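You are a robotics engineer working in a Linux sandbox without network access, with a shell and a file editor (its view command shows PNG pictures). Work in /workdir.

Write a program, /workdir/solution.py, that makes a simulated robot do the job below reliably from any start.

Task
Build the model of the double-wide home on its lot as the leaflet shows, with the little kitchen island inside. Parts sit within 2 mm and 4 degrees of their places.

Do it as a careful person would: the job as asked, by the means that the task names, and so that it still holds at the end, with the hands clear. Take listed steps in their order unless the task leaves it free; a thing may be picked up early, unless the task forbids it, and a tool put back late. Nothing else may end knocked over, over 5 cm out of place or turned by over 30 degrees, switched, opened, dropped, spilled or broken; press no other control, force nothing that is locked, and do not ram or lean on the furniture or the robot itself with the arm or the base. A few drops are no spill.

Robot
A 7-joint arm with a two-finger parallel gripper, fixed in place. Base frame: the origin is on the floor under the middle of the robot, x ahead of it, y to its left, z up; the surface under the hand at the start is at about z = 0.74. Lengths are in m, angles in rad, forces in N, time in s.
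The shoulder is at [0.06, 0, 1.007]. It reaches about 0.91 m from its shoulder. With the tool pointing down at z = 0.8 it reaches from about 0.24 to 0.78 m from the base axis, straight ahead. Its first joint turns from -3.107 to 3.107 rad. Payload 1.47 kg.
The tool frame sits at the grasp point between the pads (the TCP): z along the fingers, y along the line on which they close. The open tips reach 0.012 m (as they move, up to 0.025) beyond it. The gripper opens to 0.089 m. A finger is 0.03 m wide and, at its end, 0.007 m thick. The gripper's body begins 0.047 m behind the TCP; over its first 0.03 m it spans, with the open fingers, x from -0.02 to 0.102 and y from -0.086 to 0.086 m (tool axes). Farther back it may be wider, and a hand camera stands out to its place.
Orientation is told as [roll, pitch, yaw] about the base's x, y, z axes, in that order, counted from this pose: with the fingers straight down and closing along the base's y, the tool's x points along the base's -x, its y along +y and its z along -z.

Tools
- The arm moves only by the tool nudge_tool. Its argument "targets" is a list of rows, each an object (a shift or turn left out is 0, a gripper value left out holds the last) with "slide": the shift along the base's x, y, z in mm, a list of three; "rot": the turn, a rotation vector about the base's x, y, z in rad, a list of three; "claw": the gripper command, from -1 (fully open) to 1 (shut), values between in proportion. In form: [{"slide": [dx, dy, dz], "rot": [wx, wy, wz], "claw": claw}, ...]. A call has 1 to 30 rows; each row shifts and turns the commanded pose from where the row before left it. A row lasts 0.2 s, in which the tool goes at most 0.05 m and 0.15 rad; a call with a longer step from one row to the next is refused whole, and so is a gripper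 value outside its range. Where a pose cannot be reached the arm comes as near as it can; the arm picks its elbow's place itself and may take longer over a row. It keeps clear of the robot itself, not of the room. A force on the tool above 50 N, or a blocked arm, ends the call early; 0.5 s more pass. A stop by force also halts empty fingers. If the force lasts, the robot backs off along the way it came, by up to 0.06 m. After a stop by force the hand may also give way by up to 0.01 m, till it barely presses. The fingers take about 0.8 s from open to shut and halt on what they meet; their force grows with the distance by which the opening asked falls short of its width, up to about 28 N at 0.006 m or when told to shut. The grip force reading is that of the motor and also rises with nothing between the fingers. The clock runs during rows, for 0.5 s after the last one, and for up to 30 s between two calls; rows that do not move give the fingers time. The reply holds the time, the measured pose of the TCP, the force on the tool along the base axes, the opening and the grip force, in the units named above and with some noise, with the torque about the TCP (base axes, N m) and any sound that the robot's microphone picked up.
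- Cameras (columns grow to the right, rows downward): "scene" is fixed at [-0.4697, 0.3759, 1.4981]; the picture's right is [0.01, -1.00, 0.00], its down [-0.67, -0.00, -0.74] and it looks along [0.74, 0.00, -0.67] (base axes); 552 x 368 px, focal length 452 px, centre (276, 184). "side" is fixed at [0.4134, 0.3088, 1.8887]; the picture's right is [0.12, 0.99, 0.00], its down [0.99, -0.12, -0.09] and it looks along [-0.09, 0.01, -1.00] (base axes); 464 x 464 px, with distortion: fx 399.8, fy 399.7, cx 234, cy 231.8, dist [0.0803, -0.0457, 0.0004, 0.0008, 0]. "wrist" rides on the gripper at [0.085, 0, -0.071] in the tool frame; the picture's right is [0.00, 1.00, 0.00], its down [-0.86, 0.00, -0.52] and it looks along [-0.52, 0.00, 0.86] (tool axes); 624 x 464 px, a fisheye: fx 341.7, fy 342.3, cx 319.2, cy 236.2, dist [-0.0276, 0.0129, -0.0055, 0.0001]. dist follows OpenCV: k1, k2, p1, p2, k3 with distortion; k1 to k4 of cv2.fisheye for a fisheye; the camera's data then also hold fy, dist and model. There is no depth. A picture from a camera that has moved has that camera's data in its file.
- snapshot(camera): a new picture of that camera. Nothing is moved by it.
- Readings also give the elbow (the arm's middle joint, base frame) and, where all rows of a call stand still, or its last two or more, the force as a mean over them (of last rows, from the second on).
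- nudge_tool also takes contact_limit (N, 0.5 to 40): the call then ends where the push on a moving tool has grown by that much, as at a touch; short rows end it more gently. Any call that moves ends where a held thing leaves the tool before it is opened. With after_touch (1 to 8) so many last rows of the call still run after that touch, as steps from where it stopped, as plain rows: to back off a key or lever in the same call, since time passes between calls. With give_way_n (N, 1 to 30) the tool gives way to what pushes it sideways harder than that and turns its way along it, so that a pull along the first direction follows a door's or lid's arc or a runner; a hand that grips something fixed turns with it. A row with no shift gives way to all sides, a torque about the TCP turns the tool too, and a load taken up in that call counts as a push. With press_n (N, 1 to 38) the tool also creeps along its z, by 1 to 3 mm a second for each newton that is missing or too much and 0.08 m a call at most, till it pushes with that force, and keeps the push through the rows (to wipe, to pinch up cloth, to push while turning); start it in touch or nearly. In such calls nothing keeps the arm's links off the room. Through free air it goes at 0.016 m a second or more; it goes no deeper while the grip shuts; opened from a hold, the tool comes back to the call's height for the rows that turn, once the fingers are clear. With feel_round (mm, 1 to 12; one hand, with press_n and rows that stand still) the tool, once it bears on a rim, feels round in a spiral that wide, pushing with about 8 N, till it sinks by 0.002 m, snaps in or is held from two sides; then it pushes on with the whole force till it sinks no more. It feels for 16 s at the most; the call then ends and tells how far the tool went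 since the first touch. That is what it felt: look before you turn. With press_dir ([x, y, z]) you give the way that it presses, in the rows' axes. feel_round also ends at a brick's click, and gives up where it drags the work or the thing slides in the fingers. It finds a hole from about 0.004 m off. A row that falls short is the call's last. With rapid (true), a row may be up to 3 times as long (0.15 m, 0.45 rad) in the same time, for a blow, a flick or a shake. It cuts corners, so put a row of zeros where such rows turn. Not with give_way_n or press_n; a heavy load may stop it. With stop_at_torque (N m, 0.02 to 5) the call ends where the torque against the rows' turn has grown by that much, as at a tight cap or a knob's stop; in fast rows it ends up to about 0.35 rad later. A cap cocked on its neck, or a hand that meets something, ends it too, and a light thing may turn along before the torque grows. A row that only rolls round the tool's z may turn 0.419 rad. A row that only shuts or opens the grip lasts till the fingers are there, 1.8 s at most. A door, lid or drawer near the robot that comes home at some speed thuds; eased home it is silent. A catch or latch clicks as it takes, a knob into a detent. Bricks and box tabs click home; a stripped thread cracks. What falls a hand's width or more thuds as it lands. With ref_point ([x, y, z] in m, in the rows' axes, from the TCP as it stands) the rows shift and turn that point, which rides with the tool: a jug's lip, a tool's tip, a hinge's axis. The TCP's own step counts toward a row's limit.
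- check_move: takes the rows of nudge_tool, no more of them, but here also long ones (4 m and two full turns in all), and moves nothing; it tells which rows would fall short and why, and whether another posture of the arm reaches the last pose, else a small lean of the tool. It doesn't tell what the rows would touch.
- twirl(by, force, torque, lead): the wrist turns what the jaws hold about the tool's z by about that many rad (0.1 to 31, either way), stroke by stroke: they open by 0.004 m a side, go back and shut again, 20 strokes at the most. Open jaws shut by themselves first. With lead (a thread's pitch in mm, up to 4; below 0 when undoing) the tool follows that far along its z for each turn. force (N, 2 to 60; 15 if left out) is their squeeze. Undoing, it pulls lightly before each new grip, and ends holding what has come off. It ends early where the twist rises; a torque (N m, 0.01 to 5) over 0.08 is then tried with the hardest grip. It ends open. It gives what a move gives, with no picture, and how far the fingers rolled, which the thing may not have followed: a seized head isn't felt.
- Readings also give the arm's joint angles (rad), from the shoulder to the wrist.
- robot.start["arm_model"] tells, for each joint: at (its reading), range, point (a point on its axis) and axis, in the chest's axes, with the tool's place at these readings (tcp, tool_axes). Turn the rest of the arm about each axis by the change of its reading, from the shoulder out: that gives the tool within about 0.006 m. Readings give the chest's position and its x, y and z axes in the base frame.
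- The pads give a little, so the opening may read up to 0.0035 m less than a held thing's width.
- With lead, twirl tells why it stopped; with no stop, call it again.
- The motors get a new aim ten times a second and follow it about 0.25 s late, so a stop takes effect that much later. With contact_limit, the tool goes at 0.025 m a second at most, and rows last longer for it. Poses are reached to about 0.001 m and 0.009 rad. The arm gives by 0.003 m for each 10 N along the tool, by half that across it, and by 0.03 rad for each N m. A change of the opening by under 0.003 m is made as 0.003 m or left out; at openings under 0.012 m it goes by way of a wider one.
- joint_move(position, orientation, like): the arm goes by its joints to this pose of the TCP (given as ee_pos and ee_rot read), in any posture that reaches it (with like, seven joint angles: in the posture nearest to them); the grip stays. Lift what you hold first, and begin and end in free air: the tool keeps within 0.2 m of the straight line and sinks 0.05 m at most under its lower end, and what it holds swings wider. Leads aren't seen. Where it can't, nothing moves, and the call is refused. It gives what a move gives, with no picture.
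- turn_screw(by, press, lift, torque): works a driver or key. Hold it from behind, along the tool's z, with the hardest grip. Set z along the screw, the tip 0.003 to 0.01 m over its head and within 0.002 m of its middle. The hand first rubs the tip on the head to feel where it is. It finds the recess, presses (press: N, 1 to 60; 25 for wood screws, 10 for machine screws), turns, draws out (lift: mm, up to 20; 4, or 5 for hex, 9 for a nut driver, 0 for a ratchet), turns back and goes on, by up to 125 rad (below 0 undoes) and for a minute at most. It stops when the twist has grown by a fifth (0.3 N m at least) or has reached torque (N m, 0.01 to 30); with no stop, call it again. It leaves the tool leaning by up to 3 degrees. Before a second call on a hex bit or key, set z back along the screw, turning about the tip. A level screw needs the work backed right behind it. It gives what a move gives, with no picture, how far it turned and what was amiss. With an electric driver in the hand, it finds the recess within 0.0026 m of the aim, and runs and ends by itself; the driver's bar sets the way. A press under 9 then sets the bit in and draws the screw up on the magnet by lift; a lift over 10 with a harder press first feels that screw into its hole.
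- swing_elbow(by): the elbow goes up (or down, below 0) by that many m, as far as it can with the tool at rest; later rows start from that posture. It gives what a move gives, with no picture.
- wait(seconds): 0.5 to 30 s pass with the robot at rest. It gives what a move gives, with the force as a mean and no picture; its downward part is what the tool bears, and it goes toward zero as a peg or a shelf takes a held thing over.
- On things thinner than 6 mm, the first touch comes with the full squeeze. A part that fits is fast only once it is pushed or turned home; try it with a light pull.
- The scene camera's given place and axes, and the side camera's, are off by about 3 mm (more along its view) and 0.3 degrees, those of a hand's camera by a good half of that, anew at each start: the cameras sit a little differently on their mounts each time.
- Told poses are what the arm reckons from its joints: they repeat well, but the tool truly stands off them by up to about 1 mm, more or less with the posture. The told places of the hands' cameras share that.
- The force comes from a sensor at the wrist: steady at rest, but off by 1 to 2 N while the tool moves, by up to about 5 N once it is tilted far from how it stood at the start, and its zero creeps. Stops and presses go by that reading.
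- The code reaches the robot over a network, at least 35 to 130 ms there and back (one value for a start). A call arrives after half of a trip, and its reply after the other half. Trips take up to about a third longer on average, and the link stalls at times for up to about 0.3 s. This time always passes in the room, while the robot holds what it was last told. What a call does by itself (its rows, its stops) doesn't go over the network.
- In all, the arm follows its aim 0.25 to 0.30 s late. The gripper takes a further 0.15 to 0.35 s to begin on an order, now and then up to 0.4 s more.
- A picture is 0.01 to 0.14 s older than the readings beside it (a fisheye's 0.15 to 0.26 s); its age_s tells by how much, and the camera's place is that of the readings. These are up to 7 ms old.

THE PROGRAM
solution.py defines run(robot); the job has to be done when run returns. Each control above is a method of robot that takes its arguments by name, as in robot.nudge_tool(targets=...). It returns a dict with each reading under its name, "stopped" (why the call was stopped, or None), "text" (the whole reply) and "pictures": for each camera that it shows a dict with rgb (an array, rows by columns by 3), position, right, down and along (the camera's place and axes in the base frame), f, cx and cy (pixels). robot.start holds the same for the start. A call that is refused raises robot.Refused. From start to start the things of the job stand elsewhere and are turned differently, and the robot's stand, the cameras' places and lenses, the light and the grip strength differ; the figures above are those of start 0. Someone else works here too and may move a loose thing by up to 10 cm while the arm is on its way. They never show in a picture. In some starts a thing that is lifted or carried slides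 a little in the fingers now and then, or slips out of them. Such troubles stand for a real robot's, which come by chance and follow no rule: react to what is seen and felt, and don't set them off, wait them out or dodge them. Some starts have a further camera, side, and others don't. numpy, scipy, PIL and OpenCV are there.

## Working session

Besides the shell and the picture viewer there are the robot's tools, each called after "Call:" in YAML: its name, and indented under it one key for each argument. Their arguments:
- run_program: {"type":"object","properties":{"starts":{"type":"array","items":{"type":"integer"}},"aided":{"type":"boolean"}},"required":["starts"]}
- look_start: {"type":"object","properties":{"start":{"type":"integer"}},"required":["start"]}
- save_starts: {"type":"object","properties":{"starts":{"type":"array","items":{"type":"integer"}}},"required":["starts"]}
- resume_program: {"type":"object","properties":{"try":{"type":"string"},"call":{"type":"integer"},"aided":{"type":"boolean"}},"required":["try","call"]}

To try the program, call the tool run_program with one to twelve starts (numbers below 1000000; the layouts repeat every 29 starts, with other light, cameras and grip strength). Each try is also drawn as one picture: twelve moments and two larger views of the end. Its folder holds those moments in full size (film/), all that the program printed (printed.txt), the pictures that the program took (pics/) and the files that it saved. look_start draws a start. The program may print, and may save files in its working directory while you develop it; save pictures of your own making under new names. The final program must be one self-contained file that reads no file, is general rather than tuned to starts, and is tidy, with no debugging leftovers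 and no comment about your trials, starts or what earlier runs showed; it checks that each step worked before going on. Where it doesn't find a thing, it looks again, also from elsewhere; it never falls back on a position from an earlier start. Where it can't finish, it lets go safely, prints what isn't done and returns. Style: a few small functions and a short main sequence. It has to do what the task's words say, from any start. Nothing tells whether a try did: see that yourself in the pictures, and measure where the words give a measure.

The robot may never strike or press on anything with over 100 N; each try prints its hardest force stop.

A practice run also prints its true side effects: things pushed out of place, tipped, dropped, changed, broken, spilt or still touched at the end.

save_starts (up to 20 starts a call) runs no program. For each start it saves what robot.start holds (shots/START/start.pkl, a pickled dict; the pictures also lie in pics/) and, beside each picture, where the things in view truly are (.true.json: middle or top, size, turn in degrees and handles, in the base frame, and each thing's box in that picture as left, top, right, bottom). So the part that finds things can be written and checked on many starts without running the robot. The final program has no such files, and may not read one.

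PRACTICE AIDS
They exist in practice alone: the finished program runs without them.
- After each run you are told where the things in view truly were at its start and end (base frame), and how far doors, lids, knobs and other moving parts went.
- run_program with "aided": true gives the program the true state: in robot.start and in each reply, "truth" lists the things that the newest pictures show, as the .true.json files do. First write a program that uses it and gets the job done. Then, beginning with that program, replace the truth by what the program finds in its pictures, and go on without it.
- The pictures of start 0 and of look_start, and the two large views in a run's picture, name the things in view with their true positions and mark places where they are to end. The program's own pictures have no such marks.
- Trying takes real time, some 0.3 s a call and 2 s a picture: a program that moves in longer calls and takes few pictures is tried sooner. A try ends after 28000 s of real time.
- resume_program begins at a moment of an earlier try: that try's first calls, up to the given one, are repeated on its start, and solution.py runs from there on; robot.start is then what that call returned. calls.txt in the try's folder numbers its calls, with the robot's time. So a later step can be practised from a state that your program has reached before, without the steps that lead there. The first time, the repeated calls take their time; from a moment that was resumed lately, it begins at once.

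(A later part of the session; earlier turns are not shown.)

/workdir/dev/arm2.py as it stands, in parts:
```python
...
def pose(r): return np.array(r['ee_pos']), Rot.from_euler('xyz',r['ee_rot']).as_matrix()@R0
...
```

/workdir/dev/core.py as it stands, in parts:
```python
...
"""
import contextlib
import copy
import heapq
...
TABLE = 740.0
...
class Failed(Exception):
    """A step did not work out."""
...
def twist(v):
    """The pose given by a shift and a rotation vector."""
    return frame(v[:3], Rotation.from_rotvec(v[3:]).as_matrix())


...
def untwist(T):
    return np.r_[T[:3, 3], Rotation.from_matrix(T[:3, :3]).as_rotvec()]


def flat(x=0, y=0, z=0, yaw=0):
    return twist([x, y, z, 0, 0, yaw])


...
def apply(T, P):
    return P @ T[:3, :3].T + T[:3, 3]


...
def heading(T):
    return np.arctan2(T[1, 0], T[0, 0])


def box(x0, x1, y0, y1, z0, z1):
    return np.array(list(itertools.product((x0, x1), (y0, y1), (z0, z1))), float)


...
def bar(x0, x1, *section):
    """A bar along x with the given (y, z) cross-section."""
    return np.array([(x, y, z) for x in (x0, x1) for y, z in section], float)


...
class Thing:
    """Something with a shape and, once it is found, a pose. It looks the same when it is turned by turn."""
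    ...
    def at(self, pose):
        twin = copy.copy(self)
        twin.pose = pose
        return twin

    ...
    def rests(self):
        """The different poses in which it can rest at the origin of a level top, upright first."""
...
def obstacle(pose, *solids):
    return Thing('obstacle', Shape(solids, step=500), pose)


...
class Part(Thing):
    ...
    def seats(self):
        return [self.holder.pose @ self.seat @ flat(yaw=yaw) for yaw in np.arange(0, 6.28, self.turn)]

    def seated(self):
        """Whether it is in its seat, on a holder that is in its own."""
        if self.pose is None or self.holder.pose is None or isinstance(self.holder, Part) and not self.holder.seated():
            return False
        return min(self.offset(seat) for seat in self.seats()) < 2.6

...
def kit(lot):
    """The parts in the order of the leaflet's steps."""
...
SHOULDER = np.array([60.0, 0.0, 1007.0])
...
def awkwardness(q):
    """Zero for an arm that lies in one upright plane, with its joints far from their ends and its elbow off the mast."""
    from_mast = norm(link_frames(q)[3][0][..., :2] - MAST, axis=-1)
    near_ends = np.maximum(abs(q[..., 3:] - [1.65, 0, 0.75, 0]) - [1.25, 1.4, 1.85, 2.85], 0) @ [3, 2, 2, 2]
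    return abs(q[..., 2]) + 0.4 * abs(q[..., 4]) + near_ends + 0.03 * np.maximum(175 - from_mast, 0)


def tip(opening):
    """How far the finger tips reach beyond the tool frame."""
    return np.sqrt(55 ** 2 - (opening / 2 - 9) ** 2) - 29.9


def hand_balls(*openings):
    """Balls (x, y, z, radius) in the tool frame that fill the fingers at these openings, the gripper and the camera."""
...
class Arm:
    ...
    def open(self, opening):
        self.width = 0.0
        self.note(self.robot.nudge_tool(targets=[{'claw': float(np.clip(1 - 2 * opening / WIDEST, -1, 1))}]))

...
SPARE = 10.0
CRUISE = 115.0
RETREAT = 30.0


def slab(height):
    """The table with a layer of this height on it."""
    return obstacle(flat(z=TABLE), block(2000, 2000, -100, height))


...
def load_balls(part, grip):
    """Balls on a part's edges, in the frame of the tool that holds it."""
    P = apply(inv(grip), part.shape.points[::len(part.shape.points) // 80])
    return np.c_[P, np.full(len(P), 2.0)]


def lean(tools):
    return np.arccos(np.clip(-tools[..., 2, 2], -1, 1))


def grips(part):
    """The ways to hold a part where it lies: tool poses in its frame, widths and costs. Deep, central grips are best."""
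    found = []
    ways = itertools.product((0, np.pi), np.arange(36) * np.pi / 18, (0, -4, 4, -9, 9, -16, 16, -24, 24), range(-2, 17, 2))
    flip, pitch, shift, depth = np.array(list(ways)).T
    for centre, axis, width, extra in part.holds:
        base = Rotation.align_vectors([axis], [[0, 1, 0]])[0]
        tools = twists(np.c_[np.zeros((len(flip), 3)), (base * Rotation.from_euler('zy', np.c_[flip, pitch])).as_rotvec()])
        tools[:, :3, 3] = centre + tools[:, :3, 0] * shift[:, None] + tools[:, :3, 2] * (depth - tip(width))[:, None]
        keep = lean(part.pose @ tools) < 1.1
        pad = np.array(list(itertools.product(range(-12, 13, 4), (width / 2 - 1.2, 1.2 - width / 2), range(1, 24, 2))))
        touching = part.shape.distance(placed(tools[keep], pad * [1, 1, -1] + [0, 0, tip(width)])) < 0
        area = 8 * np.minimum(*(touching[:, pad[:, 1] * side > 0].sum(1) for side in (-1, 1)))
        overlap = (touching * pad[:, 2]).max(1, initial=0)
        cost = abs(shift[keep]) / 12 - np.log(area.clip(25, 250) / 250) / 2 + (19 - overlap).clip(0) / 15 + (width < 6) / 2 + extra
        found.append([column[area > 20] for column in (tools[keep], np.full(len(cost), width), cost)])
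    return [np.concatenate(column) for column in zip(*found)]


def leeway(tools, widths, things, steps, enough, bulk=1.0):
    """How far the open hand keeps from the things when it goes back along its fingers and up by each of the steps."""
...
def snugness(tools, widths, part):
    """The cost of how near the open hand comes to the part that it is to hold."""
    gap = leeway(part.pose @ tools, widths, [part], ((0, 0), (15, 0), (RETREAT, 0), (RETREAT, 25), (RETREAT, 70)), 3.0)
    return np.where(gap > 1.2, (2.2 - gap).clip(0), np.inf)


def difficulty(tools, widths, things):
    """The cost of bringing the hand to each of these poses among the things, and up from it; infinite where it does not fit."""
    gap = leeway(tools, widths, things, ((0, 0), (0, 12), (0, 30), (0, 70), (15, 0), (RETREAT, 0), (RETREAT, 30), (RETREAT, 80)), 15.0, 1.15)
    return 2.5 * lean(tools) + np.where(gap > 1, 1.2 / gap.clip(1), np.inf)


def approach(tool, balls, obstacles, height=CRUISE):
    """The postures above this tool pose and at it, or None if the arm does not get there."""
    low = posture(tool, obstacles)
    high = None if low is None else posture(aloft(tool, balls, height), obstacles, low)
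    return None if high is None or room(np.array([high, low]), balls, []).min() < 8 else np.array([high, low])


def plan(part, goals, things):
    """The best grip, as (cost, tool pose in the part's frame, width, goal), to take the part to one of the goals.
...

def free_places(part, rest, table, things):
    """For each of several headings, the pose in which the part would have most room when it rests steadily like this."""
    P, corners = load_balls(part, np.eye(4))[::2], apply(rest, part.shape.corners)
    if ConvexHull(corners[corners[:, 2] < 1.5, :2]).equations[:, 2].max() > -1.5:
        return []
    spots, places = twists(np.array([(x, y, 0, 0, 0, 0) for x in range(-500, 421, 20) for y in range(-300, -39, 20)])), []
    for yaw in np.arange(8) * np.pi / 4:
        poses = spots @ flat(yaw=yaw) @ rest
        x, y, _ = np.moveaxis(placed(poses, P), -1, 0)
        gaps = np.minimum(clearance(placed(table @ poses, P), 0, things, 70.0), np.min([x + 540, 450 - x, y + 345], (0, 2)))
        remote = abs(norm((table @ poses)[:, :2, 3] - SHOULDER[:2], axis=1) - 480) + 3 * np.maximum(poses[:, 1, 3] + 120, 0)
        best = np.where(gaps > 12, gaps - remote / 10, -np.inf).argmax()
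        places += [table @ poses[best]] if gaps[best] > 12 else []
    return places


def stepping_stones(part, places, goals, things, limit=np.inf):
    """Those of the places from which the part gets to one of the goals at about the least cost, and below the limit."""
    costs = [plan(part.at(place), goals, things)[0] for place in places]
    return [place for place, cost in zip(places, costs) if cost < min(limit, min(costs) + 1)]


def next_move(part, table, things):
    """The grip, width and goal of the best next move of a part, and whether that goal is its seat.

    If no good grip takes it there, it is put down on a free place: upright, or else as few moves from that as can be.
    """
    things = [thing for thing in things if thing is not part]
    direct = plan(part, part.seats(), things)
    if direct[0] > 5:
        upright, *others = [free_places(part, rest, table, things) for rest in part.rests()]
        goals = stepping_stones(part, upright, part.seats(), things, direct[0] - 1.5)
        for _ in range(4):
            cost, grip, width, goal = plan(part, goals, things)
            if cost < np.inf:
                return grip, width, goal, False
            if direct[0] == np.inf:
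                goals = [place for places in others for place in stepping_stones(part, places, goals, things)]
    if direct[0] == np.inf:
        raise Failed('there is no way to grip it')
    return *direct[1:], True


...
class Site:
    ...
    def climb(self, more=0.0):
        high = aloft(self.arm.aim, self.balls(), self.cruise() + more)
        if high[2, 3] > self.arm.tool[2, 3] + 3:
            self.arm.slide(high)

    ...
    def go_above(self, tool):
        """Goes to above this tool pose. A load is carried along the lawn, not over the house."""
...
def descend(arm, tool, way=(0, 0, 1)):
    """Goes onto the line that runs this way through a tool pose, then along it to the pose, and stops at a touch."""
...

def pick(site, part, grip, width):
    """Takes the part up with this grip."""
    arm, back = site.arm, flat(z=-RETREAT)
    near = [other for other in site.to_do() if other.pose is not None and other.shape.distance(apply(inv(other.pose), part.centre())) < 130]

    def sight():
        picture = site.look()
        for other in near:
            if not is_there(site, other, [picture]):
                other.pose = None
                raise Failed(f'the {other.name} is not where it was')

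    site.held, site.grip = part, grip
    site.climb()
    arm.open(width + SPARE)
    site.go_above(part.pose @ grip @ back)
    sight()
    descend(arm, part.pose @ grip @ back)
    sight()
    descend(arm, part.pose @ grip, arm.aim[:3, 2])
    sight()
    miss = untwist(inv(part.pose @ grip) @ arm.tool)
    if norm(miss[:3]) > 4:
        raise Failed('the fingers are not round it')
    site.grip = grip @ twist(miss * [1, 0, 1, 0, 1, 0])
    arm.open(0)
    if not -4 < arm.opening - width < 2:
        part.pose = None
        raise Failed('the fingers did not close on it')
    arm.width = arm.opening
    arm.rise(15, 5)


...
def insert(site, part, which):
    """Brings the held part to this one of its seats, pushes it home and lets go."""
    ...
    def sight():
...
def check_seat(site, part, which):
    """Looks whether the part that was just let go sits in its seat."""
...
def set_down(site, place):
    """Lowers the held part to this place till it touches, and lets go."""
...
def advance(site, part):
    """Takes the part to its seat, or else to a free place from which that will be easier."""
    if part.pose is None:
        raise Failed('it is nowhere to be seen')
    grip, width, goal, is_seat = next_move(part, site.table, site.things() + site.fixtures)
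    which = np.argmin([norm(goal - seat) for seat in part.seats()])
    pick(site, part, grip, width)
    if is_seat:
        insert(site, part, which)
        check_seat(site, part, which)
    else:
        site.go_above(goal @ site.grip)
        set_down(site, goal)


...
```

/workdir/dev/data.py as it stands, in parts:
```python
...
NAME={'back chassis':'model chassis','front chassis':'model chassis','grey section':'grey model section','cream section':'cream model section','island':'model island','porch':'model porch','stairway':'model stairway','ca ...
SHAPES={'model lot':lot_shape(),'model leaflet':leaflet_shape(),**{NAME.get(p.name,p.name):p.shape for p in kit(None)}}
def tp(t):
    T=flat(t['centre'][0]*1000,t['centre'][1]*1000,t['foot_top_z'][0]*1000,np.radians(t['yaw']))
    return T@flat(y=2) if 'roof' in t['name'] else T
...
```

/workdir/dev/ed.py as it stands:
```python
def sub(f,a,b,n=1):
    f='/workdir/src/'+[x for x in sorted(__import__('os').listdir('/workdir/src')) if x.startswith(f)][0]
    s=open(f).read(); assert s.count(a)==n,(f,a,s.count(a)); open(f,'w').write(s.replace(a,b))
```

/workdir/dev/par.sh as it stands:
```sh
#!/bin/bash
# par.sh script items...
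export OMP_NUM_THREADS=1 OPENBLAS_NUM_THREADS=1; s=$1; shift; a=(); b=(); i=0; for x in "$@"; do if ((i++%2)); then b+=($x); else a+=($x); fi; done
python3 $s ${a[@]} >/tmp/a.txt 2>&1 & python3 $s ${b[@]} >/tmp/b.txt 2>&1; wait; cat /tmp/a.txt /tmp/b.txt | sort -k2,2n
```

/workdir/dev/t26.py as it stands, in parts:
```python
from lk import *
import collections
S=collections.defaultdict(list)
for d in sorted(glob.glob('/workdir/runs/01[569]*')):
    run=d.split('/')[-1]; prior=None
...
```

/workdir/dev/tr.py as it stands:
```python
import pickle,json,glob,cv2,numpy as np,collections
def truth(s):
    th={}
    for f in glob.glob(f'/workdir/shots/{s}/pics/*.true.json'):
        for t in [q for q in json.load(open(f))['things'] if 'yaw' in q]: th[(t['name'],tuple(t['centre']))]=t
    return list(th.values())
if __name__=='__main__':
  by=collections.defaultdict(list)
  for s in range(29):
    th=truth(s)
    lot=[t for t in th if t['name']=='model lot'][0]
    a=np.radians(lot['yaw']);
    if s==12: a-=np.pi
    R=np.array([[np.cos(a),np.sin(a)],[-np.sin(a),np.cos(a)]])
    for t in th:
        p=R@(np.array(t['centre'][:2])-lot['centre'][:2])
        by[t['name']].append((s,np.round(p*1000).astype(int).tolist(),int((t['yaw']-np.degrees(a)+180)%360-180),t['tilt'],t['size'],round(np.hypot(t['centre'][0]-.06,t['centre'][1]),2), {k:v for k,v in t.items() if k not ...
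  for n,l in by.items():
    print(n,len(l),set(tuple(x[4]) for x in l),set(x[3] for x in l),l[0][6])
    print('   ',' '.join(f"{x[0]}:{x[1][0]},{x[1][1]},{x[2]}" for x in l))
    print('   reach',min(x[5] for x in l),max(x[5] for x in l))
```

View /workdir/view/a.png

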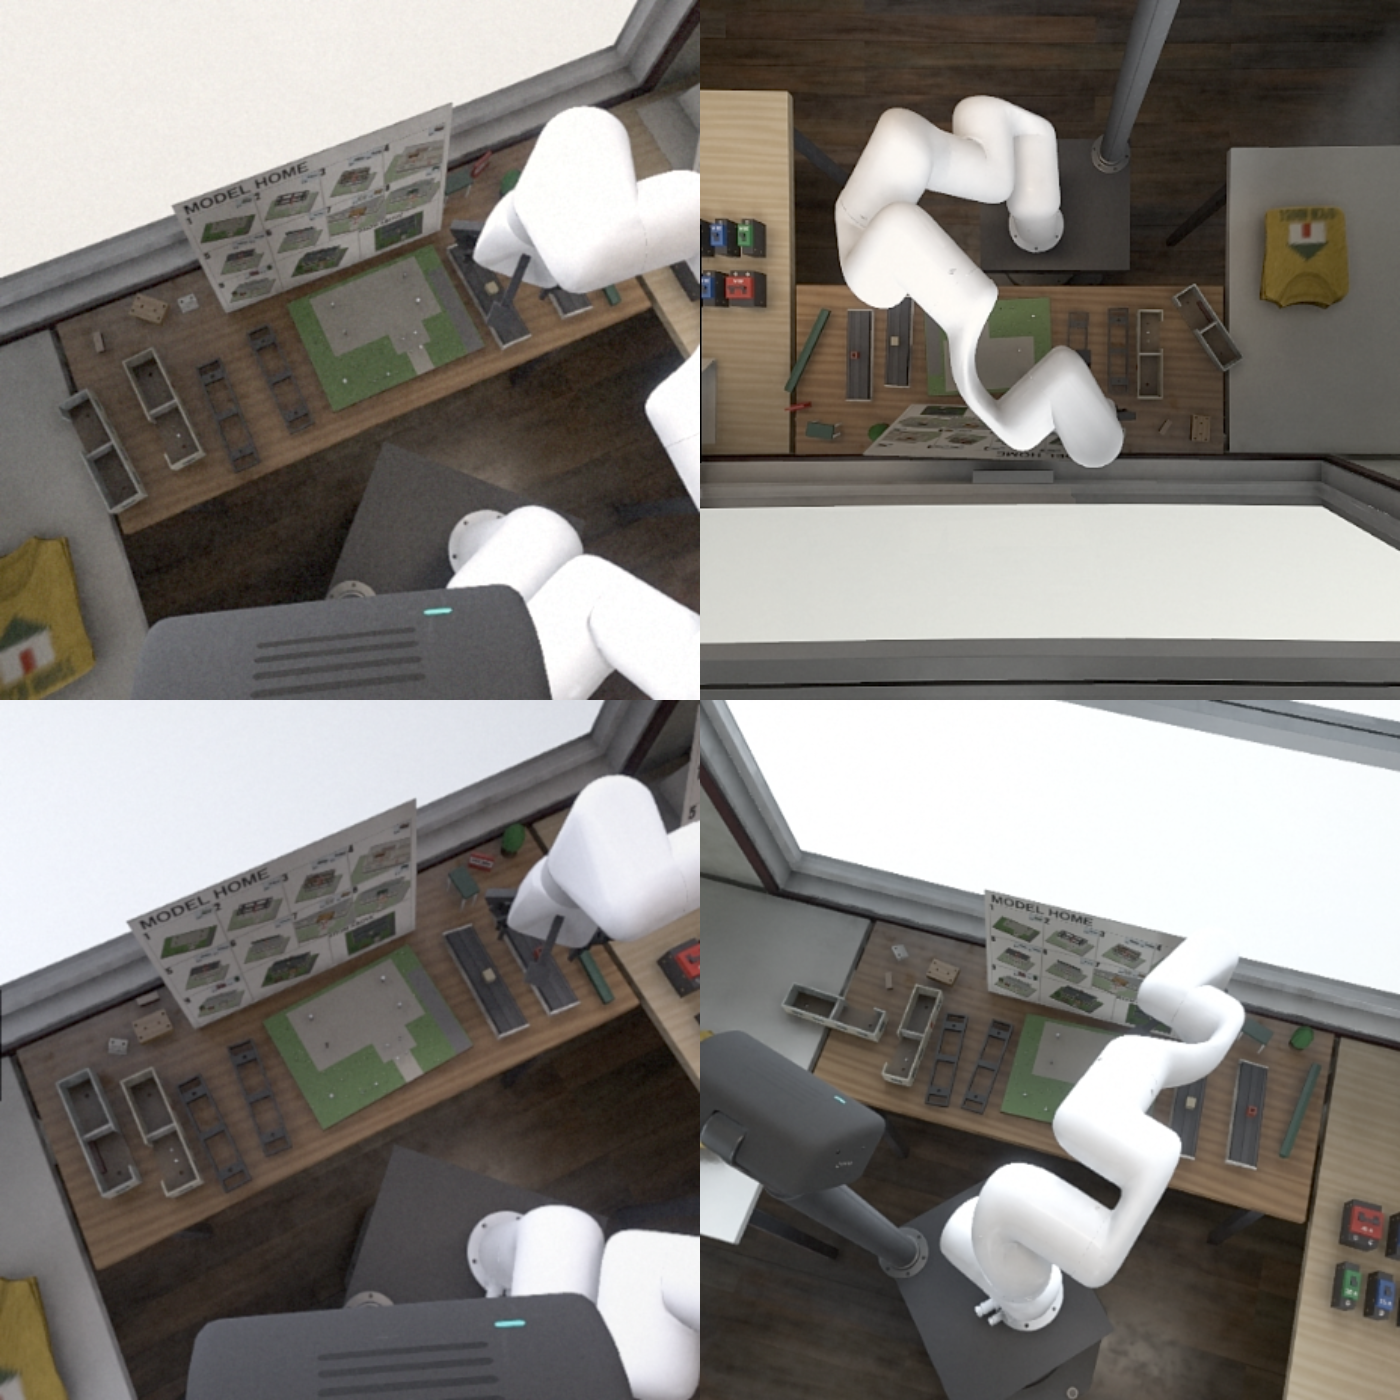

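```bash
cd /workdir/dev; cat ed.py; cat p1.py; cat t16.py; grep -n "plan(\|next_move\|grips(" *.py | grep -v "^core\|^t[0-9]" | cut -c1-150
```

```text
def sub(f,a,b,n=1):
    f='/workdir/src/'+[x for x in sorted(__import__('os').listdir('/workdir/src')) if x.startswith(f)][0]
    s=open(f).read(); assert s.count(a)==n,(f,a,s.count(a)); open(f,'w').write(s.replace(a,b))
from lk import *
import core
p,T=lk('019_start13',8); lot=T['lot']; L=T['leaflet'].pose
fixed=[obstacle(L,bar(-210,210,(-47,0),(47,0),(3,300),(8,300)),box(-2000,2000,112,500,0,1000),box(-2000,2000,96,500,0,68))]
table=L@flat(x=(inv(L)@lot.pose)[0,3]); rnd=np.random.default_rng(1)
_plan=plan; last=[]
def plan(*a):
    r=_plan(*a); last.append(r[0]); return r
core.plan=plan
for i in map(int,sys.argv[1:]):
    parts=kit(lot)
    for q in parts: q.pose=T[q.name].pose
    for q in parts[:i]: q.pose=q.seats()[0]
    P=parts[i]; things=[lot]+fixed+[q for q in parts if q is not P]; out=[]
    for r in P.rests():
        if apply(r,P.shape.middle)[2]>60: continue
        P.pose=None; pl=free_places(P,r,table,[t for t in things if t.pose is not None]); 
        if pl and __import__("os").environ.get("ONLY"): continue
        if not pl: pl=[q@r for q in free_places(P,np.eye(4),table,things)]
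        P.pose=pl[rnd.integers(len(pl))]; line='(%.1f %.1f %.1f)'%tuple(r[2,:3]+0); t0=time.time()
        for step in range(5):
            last.clear()
            try: g,w,goal,seat=next_move(P,table,things)
            except Failed: line+=' NONE'; break
            line+=' w%.0f l%.0f/%.0f c%.1f>'%(w,np.degrees(lean(P.pose@g)),np.degrees(lean(goal@g)),last[-1])+('seat' if seat else '(%.1f %.1f %.1f)'%tuple(goal[2,:3].round(1)+0)); P.pose=goal
            if seat: break
        print('p',i,P.name[:8],line,'%.0fs'%(time.time()-t0),flush=True)
from data import *
from tr import truth
for s in map(int,sys.argv[1:]):
    T=[t for t in truth(s) if t['name'] in SHAPES]; by=lambda n:[tp(t) for t in T if t['name']==n]
    if not by('model lot'): print(s,'no lot'); continue
    lot=Thing('lot',SHAPES['model lot'],by('model lot')[0]); L=(by('model leaflet') or [lot.pose@flat(0,185)])[0]
    fixed=[obstacle(L,bar(-210,210,(-47,0),(47,0),(3,300),(8,300)),box(-2000,2000,112,500,0,1000),box(-2000,2000,96,500,0,68))]
    parts=kit(lot); line=[]; t0=time.time()
    for p in parts:
        c=by(NAME.get(p.name,p.name)); p.pose=c[-1 if p.name=='front chassis' else 0] if c else None
    for p in parts:
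        if p.pose is None: p.pose=p.seats()[0]; line.append('?'); continue
        c,g,w,goal=plan(p,p.seats(),[lot]+fixed+[u for u in parts if u.pose is not None and u is not p])
        r=norm(p.pose[:2,3]-SHOULDER[:2])
        if g is None: line.append(f'{p.name[:6]}:NONE(r{r:.0f})'); goal=p.seats()[0]
        else:
            W=inv(lot.pose)@goal@g; line.append(f'{p.name[:6]}:{c:.1f}'+'RBLF'[int(round(heading(W)/np.pi*2))%4]+(f'{np.degrees(np.arcsin(W[2,0])):+.0f}' if abs(W[2,0])>.01 else ''))
        p.pose=goal
    print(s,f'{time.time()-t0:.0f}s',*line,flush=True)
p1.py:7:def plan(*a):
p1.py:8:    r=_plan(*a); last.append(r[0]); return r
p1.py:23:            try: g,w,goal,seat=next_move(P,table,things)
p2.py:19:            c=plan(p,p.seats(),th)[0]
p2.py:21:                a=plan(p,[p.pose],th); b=plan(p,[p.pose],[lot]+fixed)[0]; d=plan(p,[p.pose],[lot]+oth)[0]
p2.py:25:                    try: g,w,goal,seat=next_move(p,table,th)
p3.py:12:    tools,widths,costs=grips(p)
w_chaos.py:58:def plan(part,*a,**k):
w_chaos.py:59:    r=_plan(part,*a,**k)
w_chaos.py:60:    if _by()=='next_move': _p('PLAN',part.name,f'{r[0]:.1f}','' if r[1] is None else f'w{r[2]} at {r[1][:3,3].round(1)} lean {np.degrees
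w_log.py:58:def plan(part,*a,**k):
w_log.py:59:    r=_plan(part,*a,**k)
w_log.py:60:    if _by()=='next_move': _p('PLAN',part.name,f'{r[0]:.1f}','' if r[1] is None else f'w{r[2]} at {r[1][:3,3].round(1)} lean {np.degrees(l
w_tmp.py:58:def plan(part,*a,**k):
w_tmp.py:59:    r=_plan(part,*a,**k)
w_tmp.py:60:    if _by()=='next_move': _p('PLAN',part.name,f'{r[0]:.1f}','' if r[1] is None else f'w{r[2]} at {r[1][:3,3].round(1)} lean {np.degrees(l
```

```bash
cd /workdir/dev; export OMP_NUM_THREADS=1 OPENBLAS_NUM_THREADS=1; cp -r ../src src_v2; python3 - <<'EOF'
from ed import sub
sub('00','import contextlib\n','import collections\nimport contextlib\n')
sub('50','RETREAT = 30.0\n','''RETREAT = 30.0
Move = collections.namedtuple('Move', 'cost reach grip width goal', defaults=[None] * 4)
''')
sub('50','''def grips(part):
    """The ways to hold a part where it lies: tool poses in its frame, widths and costs. Deep, central grips are best."""
''','''def grips(part, rolls):
    """The ways to hold a part where it lies: tool poses in its frame before and after the fingers close, widths and costs.

    Deep, central grips are best. A hand that is rolled to one side gets to tight places, but tips the part as it closes.
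    """
''')
sub('50','''        found.append([column[area > 20] for column in (tools[keep], np.full(len(cost), width), cost)])
''','''        tools, cost, pivot = tools[keep][area > 20], cost[area > 20], flat(z=tip(width) - 5)
        for roll in rolls:
            rolled = tools @ pivot @ twist([0, 0, 0, roll * min(0.3, 4.4 / width), 0, 0]) @ inv(pivot)
            found.append((rolled, tools, np.full(len(cost), width), cost + 2 * bool(roll) + abs(roll)))
''')
s=open('/workdir/src/50_plan.py').read()
a=s.index('def plan('); b=s.index('def free_places')
s=s[:a]+'''def plan(part, goals, things, rolls=(0, 0.5, -0.5, 1, -1)):
    """The best move that takes the part to one of the goals.

    A small part may be let go just above the table, where leaning fingers get no lower.
    """
    reaches, tools, widths, costs = grips(part, rolls)
    for tool in part.shunned:
        costs += 0.6 * (norm(tools[:, :3, :3] - tool[:3, :3], axis=(1, 2)) < 0.3)
    things, leans = [slab(0), *things], np.min([np.full(len(tools), np.inf)] + [lean(goal @ tools) for goal in goals], 0)
    least = np.where(leans < 1.1, costs + 2.5 * (lean(part.pose @ reaches) + leans), np.inf)
    best, strains = Move(np.inf), {}
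    on_table = all(apply(goal, part.shape.corners)[:, 2].min() < TABLE + 1 for goal in goals)

    def strain(place, tool, width):
        key = place.tobytes(), tool[:3, :3].round(2).tobytes()
        if key not in strains:
            q = approach(place @ tool, np.vstack([load_balls(part, tool), hand_balls(width)]), things)
            strains[key] = np.inf if q is None else awkwardness(q).max()
        return strains[key]

    for batch in np.array_split(np.argsort(least), len(least) // 100 + 1):
        batch = batch[least[batch] < best.cost]
        taking = costs[batch] + difficulty(part.pose @ reaches[batch], widths[batch], things)
        batch, taking = batch[taking < best.cost], taking[taking < best.cost]
        taking += snugness(reaches[batch], widths[batch], part)
        batch, taking = batch[taking < best.cost], taking[taking < best.cost]
        for goal, lift in itertools.product(goals, (0, 6, 12) if part.small and on_table else (0,)):
            for k, cost in zip(batch, taking + lift / 4 + difficulty(flat(z=lift) @ goal @ tools[batch], widths[batch], things)):
                for place, tool in ((part.pose, reaches[k]), (flat(z=lift) @ goal, tools[k])):
                    cost += strain(place, tool, widths[k]) if cost < best.cost else 0
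                if cost < best.cost:
                    best = Move(cost, reaches[k], tools[k], widths[k], goal)
    return best


'''+s[b:]
a=s.index('def stepping_stones')
s=s[:a]+'''def stepping_stones(part, places, goals, things, limit=np.inf):
    """Those of the places from which the part gets to one of the goals at about the least cost, and below the limit."""
    costs = [plan(part.at(place), goals, things, [0]).cost for place in places]
    return [place for place, cost in zip(places, costs) if cost < min(limit, min(costs) + 1)]


def next_move(part, table, things):
    """The best next move of a part.

    If no good grip takes it to its seat, it is put down on a free place: upright, or else as few moves from that as can be.
    """
    things = [thing for thing in things if thing is not part]
    direct = plan(part, part.seats(), things)
    if direct.cost > 5:
        upright, *others = [free_places(part, rest, table, things) for rest in part.rests()]
        goals = stepping_stones(part, upright, part.seats(), things, direct.cost - 1.5)
        for _ in range(4):
            move = plan(part, goals, things)
            if move.cost < np.inf:
                return move
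            if direct.cost == np.inf:
                goals = [place for places in others for place in stepping_stones(part, places, goals, things)]
    if direct.cost == np.inf:
        raise Failed('there is no way to grip it')
    return direct
'''
open('/workdir/src/50_plan.py','w').write(s)
sub('70','''def pick(site, part, grip, width):
    """Takes the part up with this grip."""
    arm, back = site.arm, flat(z=-RETREAT)
''','''def pick(site, part, move):
    """Takes the part up with the grip of this move."""
    arm, back = site.arm, move.reach @ flat(z=-RETREAT)
''')
sub('70','''    site.held, site.grip = part, grip
    site.climb()
    arm.open(width + SPARE)
    site.go_above(part.pose @ grip @ back)
    sight()
    descend(arm, part.pose @ grip @ back)
    sight()
    descend(arm, part.pose @ grip, arm.aim[:3, 2])
    sight()
    miss = untwist(inv(part.pose @ grip) @ arm.tool)
''','''    site.held, site.grip = part, move.grip
    site.climb()
    arm.open(move.width + SPARE)
    site.go_above(part.pose @ back)
    sight()
    descend(arm, part.pose @ back)
    sight()
    descend(arm, part.pose @ move.reach, arm.aim[:3, 2])
    sight()
    miss = untwist(inv(part.pose @ move.reach) @ arm.tool)
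''')
sub('70','site.grip = grip @ twist(miss','site.grip = move.grip @ twist(miss')
sub('70','arm.opening - width < 2','arm.opening - move.width < 2')
sub('70','''    grip, width, goal, is_seat = next_move(part, site.table, site.things() + site.fixtures)
    which = np.argmin([norm(goal - seat) for seat in part.seats()])
    pick(site, part, grip, width)
    if is_seat:
        insert(site, part, which)
        check_seat(site, part, which)
    else:
        site.go_above(goal @ site.grip)
        set_down(site, goal)
''','''    move = next_move(part, site.table, site.things() + site.fixtures)
    which = np.argmin([norm(move.goal - seat) for seat in part.seats()])
    pick(site, part, move)
    if part.at(move.goal).seated():
        insert(site, part, which)
        check_seat(site, part, which)
    else:
        site.go_above(move.goal @ site.grip)
        set_down(site, move.goal)
''')
EOF
python3 build.py
cat > p2.py <<'EOF'
from data import *
from tr import truth
import core
def layout(s):
    T=[t for t in truth(s) if t['name'] in SHAPES]; by=lambda n:[tp(t) for t in T if t['name']==n]
    lot=Thing('lot',SHAPES['model lot'],by('model lot')[0]); L=by('model leaflet')
    if not L: print(s,'no leaflet'); L=[lot.pose@flat(0,195)]
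    L=L[0]; fixed=[obstacle(L,bar(-210,210,(-47,0),(47,0),(3,300),(8,300)),box(-2000,2000,112,500,0,1000),box(-2000,2000,96,500,0,68))]
    parts=kit(lot)
    for p in parts:
        c=by(NAME.get(p.name,p.name)); p.pose=c[-1 if p.name=='front chassis' else 0] if c else p.seats()[0]
    return lot,L,fixed,parts
def chain(p,table,th):
    line=''; t0=time.time()
    for step in range(5):
        try: m=next_move(p,table,th)
        except Failed: line+=' NONE'; break
        roll=np.degrees(untwist(inv(m.grip)@m.reach)[3]); seat=p.at(m.goal).seated()
        line+=' c%.1f w%.0f l%.0f/%.0f%s>'%(m.cost,m.width,np.degrees(lean(p.pose@m.reach)),np.degrees(lean(m.goal@m.grip)),' ROLL%.0f'%roll if abs(roll)>.1 else '')+('seat' if seat else '(%.1f %.1f %.1f)'%tuple(m.goal[2,:3].round(1)+0)); p.pose=m.goal
        if seat: break
    return line+' %.0fs'%(time.time()-t0)
if __name__=='__main__':
  for s in map(int,sys.argv[1:]):
    lot,L,fixed,parts=layout(s); table=L@flat(x=(inv(L)@lot.pose)[0,3])
    for p in parts:
        oth=[u for u in parts if u is not p]; th=[lot]+fixed+oth
        X=inv(L)@p.pose; head='x %d %s at(%.0f,%.0f,%.0f) r%.0f'%(s,p.name,X[0,3],X[1,3],np.degrees(heading(X)),norm(p.pose[:2,3]-SHOULDER[:2]))
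        line=chain(p,table,th)
        if line.count('>')!=1 or 'NONE' in line or 'ROLL' in line or float(line.split()[0][1:])>4.5: print(head,line,flush=True)
        p.pose=p.seats()[0]
EOF
time ./par.sh p2.py 3 11 22 23
```

```text
x 3 canopy at(259,9,4) r637  c2.1 w31 l20/20>(0.0 0.0 1.0) c0.8 w55 l0/0>seat 8s
x 3 stairway at(-265,-7,1) r660  c12.8 w30 l60/60 ROLL-4>(0.0 0.0 1.0) c3.1 w30 l0/0>seat 4s
x 11 stairway at(-414,-12,133) r736  c5.9 w30 l11/10 ROLL-4>(0.0 0.0 1.0) c3.2 w30 l0/0>seat 7s
x 22 island at(-260,35,177) r718  c7.8 w13 l20/10 ROLL-17>(0.0 0.0 1.0) c2.3 w36 l0/0>seat 8s
x 22 porch at(-271,-15,-1) r681  c2.3 w40 l10/10>(0.0 0.0 1.0) c2.2 w58 l0/0>seat 4s
x 23 stairway at(-268,3,-177) r517  c6.7 w30 l8/0 ROLL8>(0.0 0.0 1.0) c3.6 w30 l0/0>seat 4s
real	0m36.722s
user	0m55.402s
sys	0m7.034s
```

```bash
cd /workdir/dev; export OMP_NUM_THREADS=1 OPENBLAS_NUM_THREADS=1; cat > p3.py <<'EOF'
from p2 import *
def diag(s,name):
    lot,L,fixed,parts=layout(s); table=L@flat(x=(inv(L)@lot.pose)[0,3])
    for p in parts:
        if p.name==name: break
        p.pose=p.seats()[0]
    oth=[u for u in parts if u is not p]; th=[slab(0),lot]+fixed+oth
    R,tools,widths,costs=grips(p,[0,.5,-.5,1,-1,1.2,-1.2,1.4,-1.4])
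    d=difficulty(p.pose@R,widths,th); ok=np.flatnonzero(d<np.inf)
    d=d[ok]+snugness(R[ok],widths[ok],p)+costs[ok]
    print('==',s,name,np.isfinite(d).sum())
    for j in np.argsort(d)[:12]:
        k=ok[j]; w=widths[k]; tips=apply(R[k],np.array([(x,y*w/2,tip(w)) for y in(-1,1) for x in(-15,15)]))
        print('%.1f c%.1f w%.0f lean %.0f roll %.0f'%(d[j],costs[k],w,np.degrees(lean(p.pose@R[k])),np.degrees(untwist(inv(tools[k])@R[k])[3])),tips.round(1).tolist(), leeway(p.pose@R[k:k+1],widths[k:k+1],fixed,((0,0),(0,70)),30.,1.0))
if __name__=='__main__':
  for s,n in ((3,'stairway'),(23,'stairway'),(22,'island'),(11,'stairway')): diag(s,n)
EOF
python3 p3.py; cat lk.py; ls ../runs/016_start3 | head -20
```

```text
== 3 stairway 131
6.3 c5.1 w30 lean 10 roll 10 [[15.6, 17.0, 9.7], [15.6, -13.0, 9.7], [-13.9, 17.0, 4.5], [-13.9, -13.0, 4.5]] [4.35]
6.3 c5.1 w30 lean 10 roll -10 [[-13.9, -13.0, 4.5], [-13.9, 17.0, 4.5], [15.6, -13.0, 9.7], [15.6, 17.0, 9.7]] [4.35]
6.5 c5.1 w30 lean 14 roll 10 [[15.6, 17.6, 9.0], [15.6, -12.0, 14.2], [-13.9, 16.7, 3.9], [-13.9, -12.9, 9.1]] [4.58]
6.7 c5.4 w30 lean 10 roll 10 [[15.6, 21.0, 9.7], [15.6, -9.0, 9.7], [-13.9, 21.0, 4.5], [-13.9, -9.0, 4.5]] [4.42]
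6.7 c5.4 w30 lean 10 roll -10 [[-13.9, -17.0, 4.5], [-13.9, 13.0, 4.5], [15.6, -17.0, 9.7], [15.6, 13.0, 9.7]] [4.28]
6.7 c5.4 w30 lean 10 roll 10 [[15.6, 13.0, 9.7], [15.6, -17.0, 9.7], [-13.9, 13.0, 4.5], [-13.9, -17.0, 4.5]] [4.28]
6.8 c5.4 w30 lean 10 roll -10 [[-13.9, -9.0, 4.5], [-13.9, 21.0, 4.5], [15.6, -9.0, 9.7], [15.6, 21.0, 9.7]] [4.42]
6.8 c5.3 w30 lean 14 roll 10 [[15.6, 16.0, 14.2], [15.6, -13.6, 9.0], [-13.9, 16.9, 9.1], [-13.9, -12.7, 3.9]] [4.13]
6.8 c5.3 w30 lean 14 roll -10 [[-13.9, -12.7, 3.9], [-13.9, 16.9, 9.1], [15.6, -13.6, 9.0], [15.6, 16.0, 14.2]] [4.13]
6.8 c5.6 w30 lean 10 roll 10 [[15.6, 17.0, 11.7], [15.6, -13.0, 11.7], [-13.9, 17.0, 6.5], [-13.9, -13.0, 6.5]] [4.35]
6.8 c5.6 w30 lean 10 roll -10 [[-13.9, -13.0, 6.5], [-13.9, 17.0, 6.5], [15.6, -13.0, 11.7], [15.6, 17.0, 11.7]] [4.35]
6.8 c5.4 w30 lean 14 roll 10 [[15.6, 13.6, 9.7], [15.6, -15.9, 14.9], [-13.9, 12.7, 4.5], [-13.9, -16.8, 9.8]] [4.51]
== 23 stairway 170
5.8 c4.9 w30 lean 8 roll 8 [[-15.6, -13.0, 9.2], [-15.6, 17.0, 9.2], [14.1, -13.0, 4.9], [14.1, 17.0, 4.9]] [5.47]
5.9 c4.4 w30 lean 8 roll 8 [[-15.6, -13.0, 7.2], [-15.6, 17.0, 7.2], [14.1, -13.0, 2.9], [14.1, 17.0, 2.9]] [5.47]
5.9 c4.4 w30 lean 8 roll -8 [[14.1, 17.0, 2.9], [14.1, -13.0, 2.9], [-15.6, 17.0, 7.2], [-15.6, -13.0, 7.2]] [4.21]
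6.1 c4.9 w30 lean 13 roll 8 [[-15.6, -12.0, 13.8], [-15.6, 17.5, 8.6], [14.1, -12.8, 9.5], [14.1, 16.7, 4.3]] [4.8]
6.1 c4.9 w30 lean 13 roll -8 [[14.1, 16.7, 4.3], [14.1, -12.8, 9.5], [-15.6, 17.5, 8.6], [-15.6, -12.0, 13.8]] [4.8]
6.1 c5.2 w30 lean 8 roll -8 [[14.1, 21.0, 4.9], [14.1, -9.0, 4.9], [-15.6, 21.0, 9.2], [-15.6, -9.0, 9.2]] [5.26]
6.1 c5.2 w30 lean 8 roll 8 [[-15.6, -9.0, 9.2], [-15.6, 21.0, 9.2], [14.1, -9.0, 4.9], [14.1, 21.0, 4.9]] [5.26]
6.1 c5.2 w30 lean 8 roll 8 [[-15.6, -17.0, 9.2], [-15.6, 13.0, 9.2], [14.1, -17.0, 4.9], [14.1, 13.0, 4.9]] [5.68]
6.1 c4.7 w30 lean 8 roll 8 [[-15.6, -17.0, 7.2], [-15.6, 13.0, 7.2], [14.1, -17.0, 2.9], [14.1, 13.0, 2.9]] [5.68]
6.2 c5.4 w30 lean 8 roll 8 [[-15.6, -13.0, 11.2], [-15.6, 17.0, 11.2], [14.1, -13.0, 6.9], [14.1, 17.0, 6.9]] [5.47]
6.3 c4.9 w30 lean 13 roll 8 [[-15.6, -16.3, 12.5], [-15.6, 13.2, 7.3], [14.1, -17.1, 8.2], [14.1, 12.5, 3.0]] [5.03]
6.3 c4.9 w30 lean 13 roll -8 [[14.1, 12.5, 3.0], [14.1, -17.1, 8.2], [-15.6, 13.2, 7.3], [-15.6, -16.3, 12.5]] [5.03]
== 22 island 183
2.3 c0.9 w13 lean 20 roll -0 [[-14.1, 6.4, 13.1], [14.1, 6.5, 2.9], [-14.1, -6.5, 13.1], [14.1, -6.4, 2.9]] [6.81]
2.4 c1.3 w13 lean 20 roll -0 [[-13.4, 6.4, 15.0], [14.8, 6.5, 4.7], [-13.4, -6.5, 15.0], [14.8, -6.4, 4.7]] [6.88]
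2.7 c1.2 w13 lean 20 roll -0 [[-18.5, 6.4, 12.6], [9.7, 6.5, 2.4], [-18.5, -6.5, 12.6], [9.7, -6.4, 2.4]] [7.04]
2.7 c1.9 w13 lean 10 roll -0 [[-5.9, 6.5, 9.0], [23.6, 6.5, 3.8], [-5.9, -6.5, 9.0], [23.6, -6.4, 3.8]] [6.97]
2.7 c1.6 w13 lean 20 roll -0 [[-17.9, 6.4, 14.5], [10.3, 6.5, 4.2], [-17.9, -6.5, 14.5], [10.3, -6.4, 4.2]] [7.06]
2.8 c1.5 w13 lean 20 roll -0 [[-9.7, 6.4, 13.6], [18.5, 6.5, 3.4], [-9.7, -6.5, 13.6], [18.5, -6.4, 3.4]] [6.59]
2.9 c1.0 w13 lean 30 roll 0 [[-12.0, 6.4, 17.2], [14.0, 6.5, 2.2], [-12.0, -6.5, 17.2], [14.0, -6.4, 2.2]] [6.23]
2.9 c2.3 w13 lean 10 roll -0 [[-5.6, 6.4, 11.0], [24.0, 6.5, 5.8], [-5.6, -6.5, 11.0], [24.0, -6.4, 5.8]] [7.19]
2.9 c1.3 w13 lean 10 roll -0 [[-10.8, 6.4, 9.9], [18.7, 6.5, 4.7], [-10.8, -6.5, 9.9], [18.7, -6.4, 4.7]] [5.24]
3.0 c1.7 w13 lean 10 roll -0 [[-10.5, 6.4, 11.9], [19.1, 6.5, 6.7], [-10.5, -6.5, 11.9], [19.1, -6.4, 6.7]] [5.59]
3.0 c1.6 w13 lean 10 roll -0 [[-6.3, 6.5, 7.1], [23.3, 6.5, 1.9], [-6.3, -6.5, 7.1], [23.3, -6.4, 1.9]] [6.93]
3.0 c1.0 w13 lean 30 roll 0 [[14.0, -6.4, 2.2], [-12.0, -6.4, 17.2], [14.0, 6.4, 2.2], [-12.0, 6.4, 17.2]] [4.85]
== 11 stairway 908
1.6 c1.1 w30 lean 0 roll -0 [[15.0, 17.0, 3.0], [15.0, -13.0, 3.0], [-15.0, 17.0, 3.0], [-15.0, -13.0, 3.0]] [30.]
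1.6 c1.1 w30 lean 0 roll -0 [[-15.0, -13.0, 3.0], [-15.0, 17.0, 3.0], [15.0, -13.0, 3.0], [15.0, 17.0, 3.0]] [30.]
1.6 c1.4 w30 lean 0 roll -0 [[-15.0, -13.0, 5.0], [-15.0, 17.0, 5.0], [15.0, -13.0, 5.0], [15.0, 17.0, 5.0]] [30.]
1.6 c1.4 w30 lean 0 roll -0 [[15.0, 17.0, 5.0], [15.0, -13.0, 5.0], [-15.0, 17.0, 5.0], [-15.0, -13.0, 5.0]] [30.]
1.9 c1.4 w30 lean 0 roll -0 [[15.0, 13.0, 3.0], [15.0, -17.0, 3.0], [-15.0, 13.0, 3.0], [-15.0, -17.0, 3.0]] [30.]
1.9 c1.4 w30 lean 0 roll -0 [[-15.0, -17.0, 3.0], [-15.0, 13.0, 3.0], [15.0, -17.0, 3.0], [15.0, 13.0, 3.0]] [30.]
1.9 c1.4 w30 lean 0 roll -0 [[-15.0, -9.0, 3.0], [-15.0, 21.0, 3.0], [15.0, -9.0, 3.0], [15.0, 21.0, 3.0]] [30.]
1.9 c1.4 w30 lean 0 roll -0 [[15.0, 21.0, 3.0], [15.0, -9.0, 3.0], [-15.0, 21.0, 3.0], [-15.0, -9.0, 3.0]] [30.]
1.9 c1.7 w30 lean 0 roll -0 [[15.0, 13.0, 5.0], [15.0, -17.0, 5.0], [-15.0, 13.0, 5.0], [-15.0, -17.0, 5.0]] [30.]
1.9 c1.7 w30 lean 0 roll -0 [[-15.0, -17.0, 5.0], [-15.0, 13.0, 5.0], [15.0, -17.0, 5.0], [15.0, 13.0, 5.0]] [30.]
2.1 c1.9 w30 lean 0 roll -0 [[-15.0, -13.0, 7.0], [-15.0, 17.0, 7.0], [15.0, -13.0, 7.0], [15.0, 17.0, 7.0]] [30.]
2.1 c1.9 w30 lean 0 roll -0 [[15.0, 17.0, 7.0], [15.0, -13.0, 7.0], [-15.0, 17.0, 7.0], [-15.0, -13.0, 7.0]] [30.]
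from data import *
import glob
PARTS={p.name:p for p in kit(None)}; PARTS['lot']=Thing('lot',SHAPES['model lot']); PARTS['leaflet']=Thing('leaflet',SHAPES['model leaflet'])
def rdir(run): return sorted(glob.glob(f'/workdir/runs/{run}*'))[-1]
def lk(run,k):
    l=pickle.load(open(f'{rdir(run)}/look{k:03d}.pkl','rb')); p=Picture(l['cam'],l['tool'],l['opening'],l['correction'],l['white']); p.log=l
    T={n:Thing(n,PARTS[n].shape,pose,PARTS[n].turn) for n,pose in l['poses'].items()}
    return p,T
if __name__=='__main__':
    run=sys.argv[1]; ims=[]
    for a in sys.argv[2:]:
        p,T=lk(run,int(a.rstrip('o'))); ims.append(overlay(p,list(T.values()) if a.endswith('o') else [],k=1))
    C.sheet(ims,min(3,len(ims)),'/workdir/view/a.png',sys.argv[2:])
calls.txt
film
film.png
look000.pkl
look001.pkl
look002.pkl
look003.pkl
look004.pkl
look005.pkl
look006.pkl
look007.pkl
look008.pkl
look009.pkl
look010.pkl
look011.pkl
look012.pkl
look013.pkl
look014.pkl
look015.pkl
look016.pkl
```

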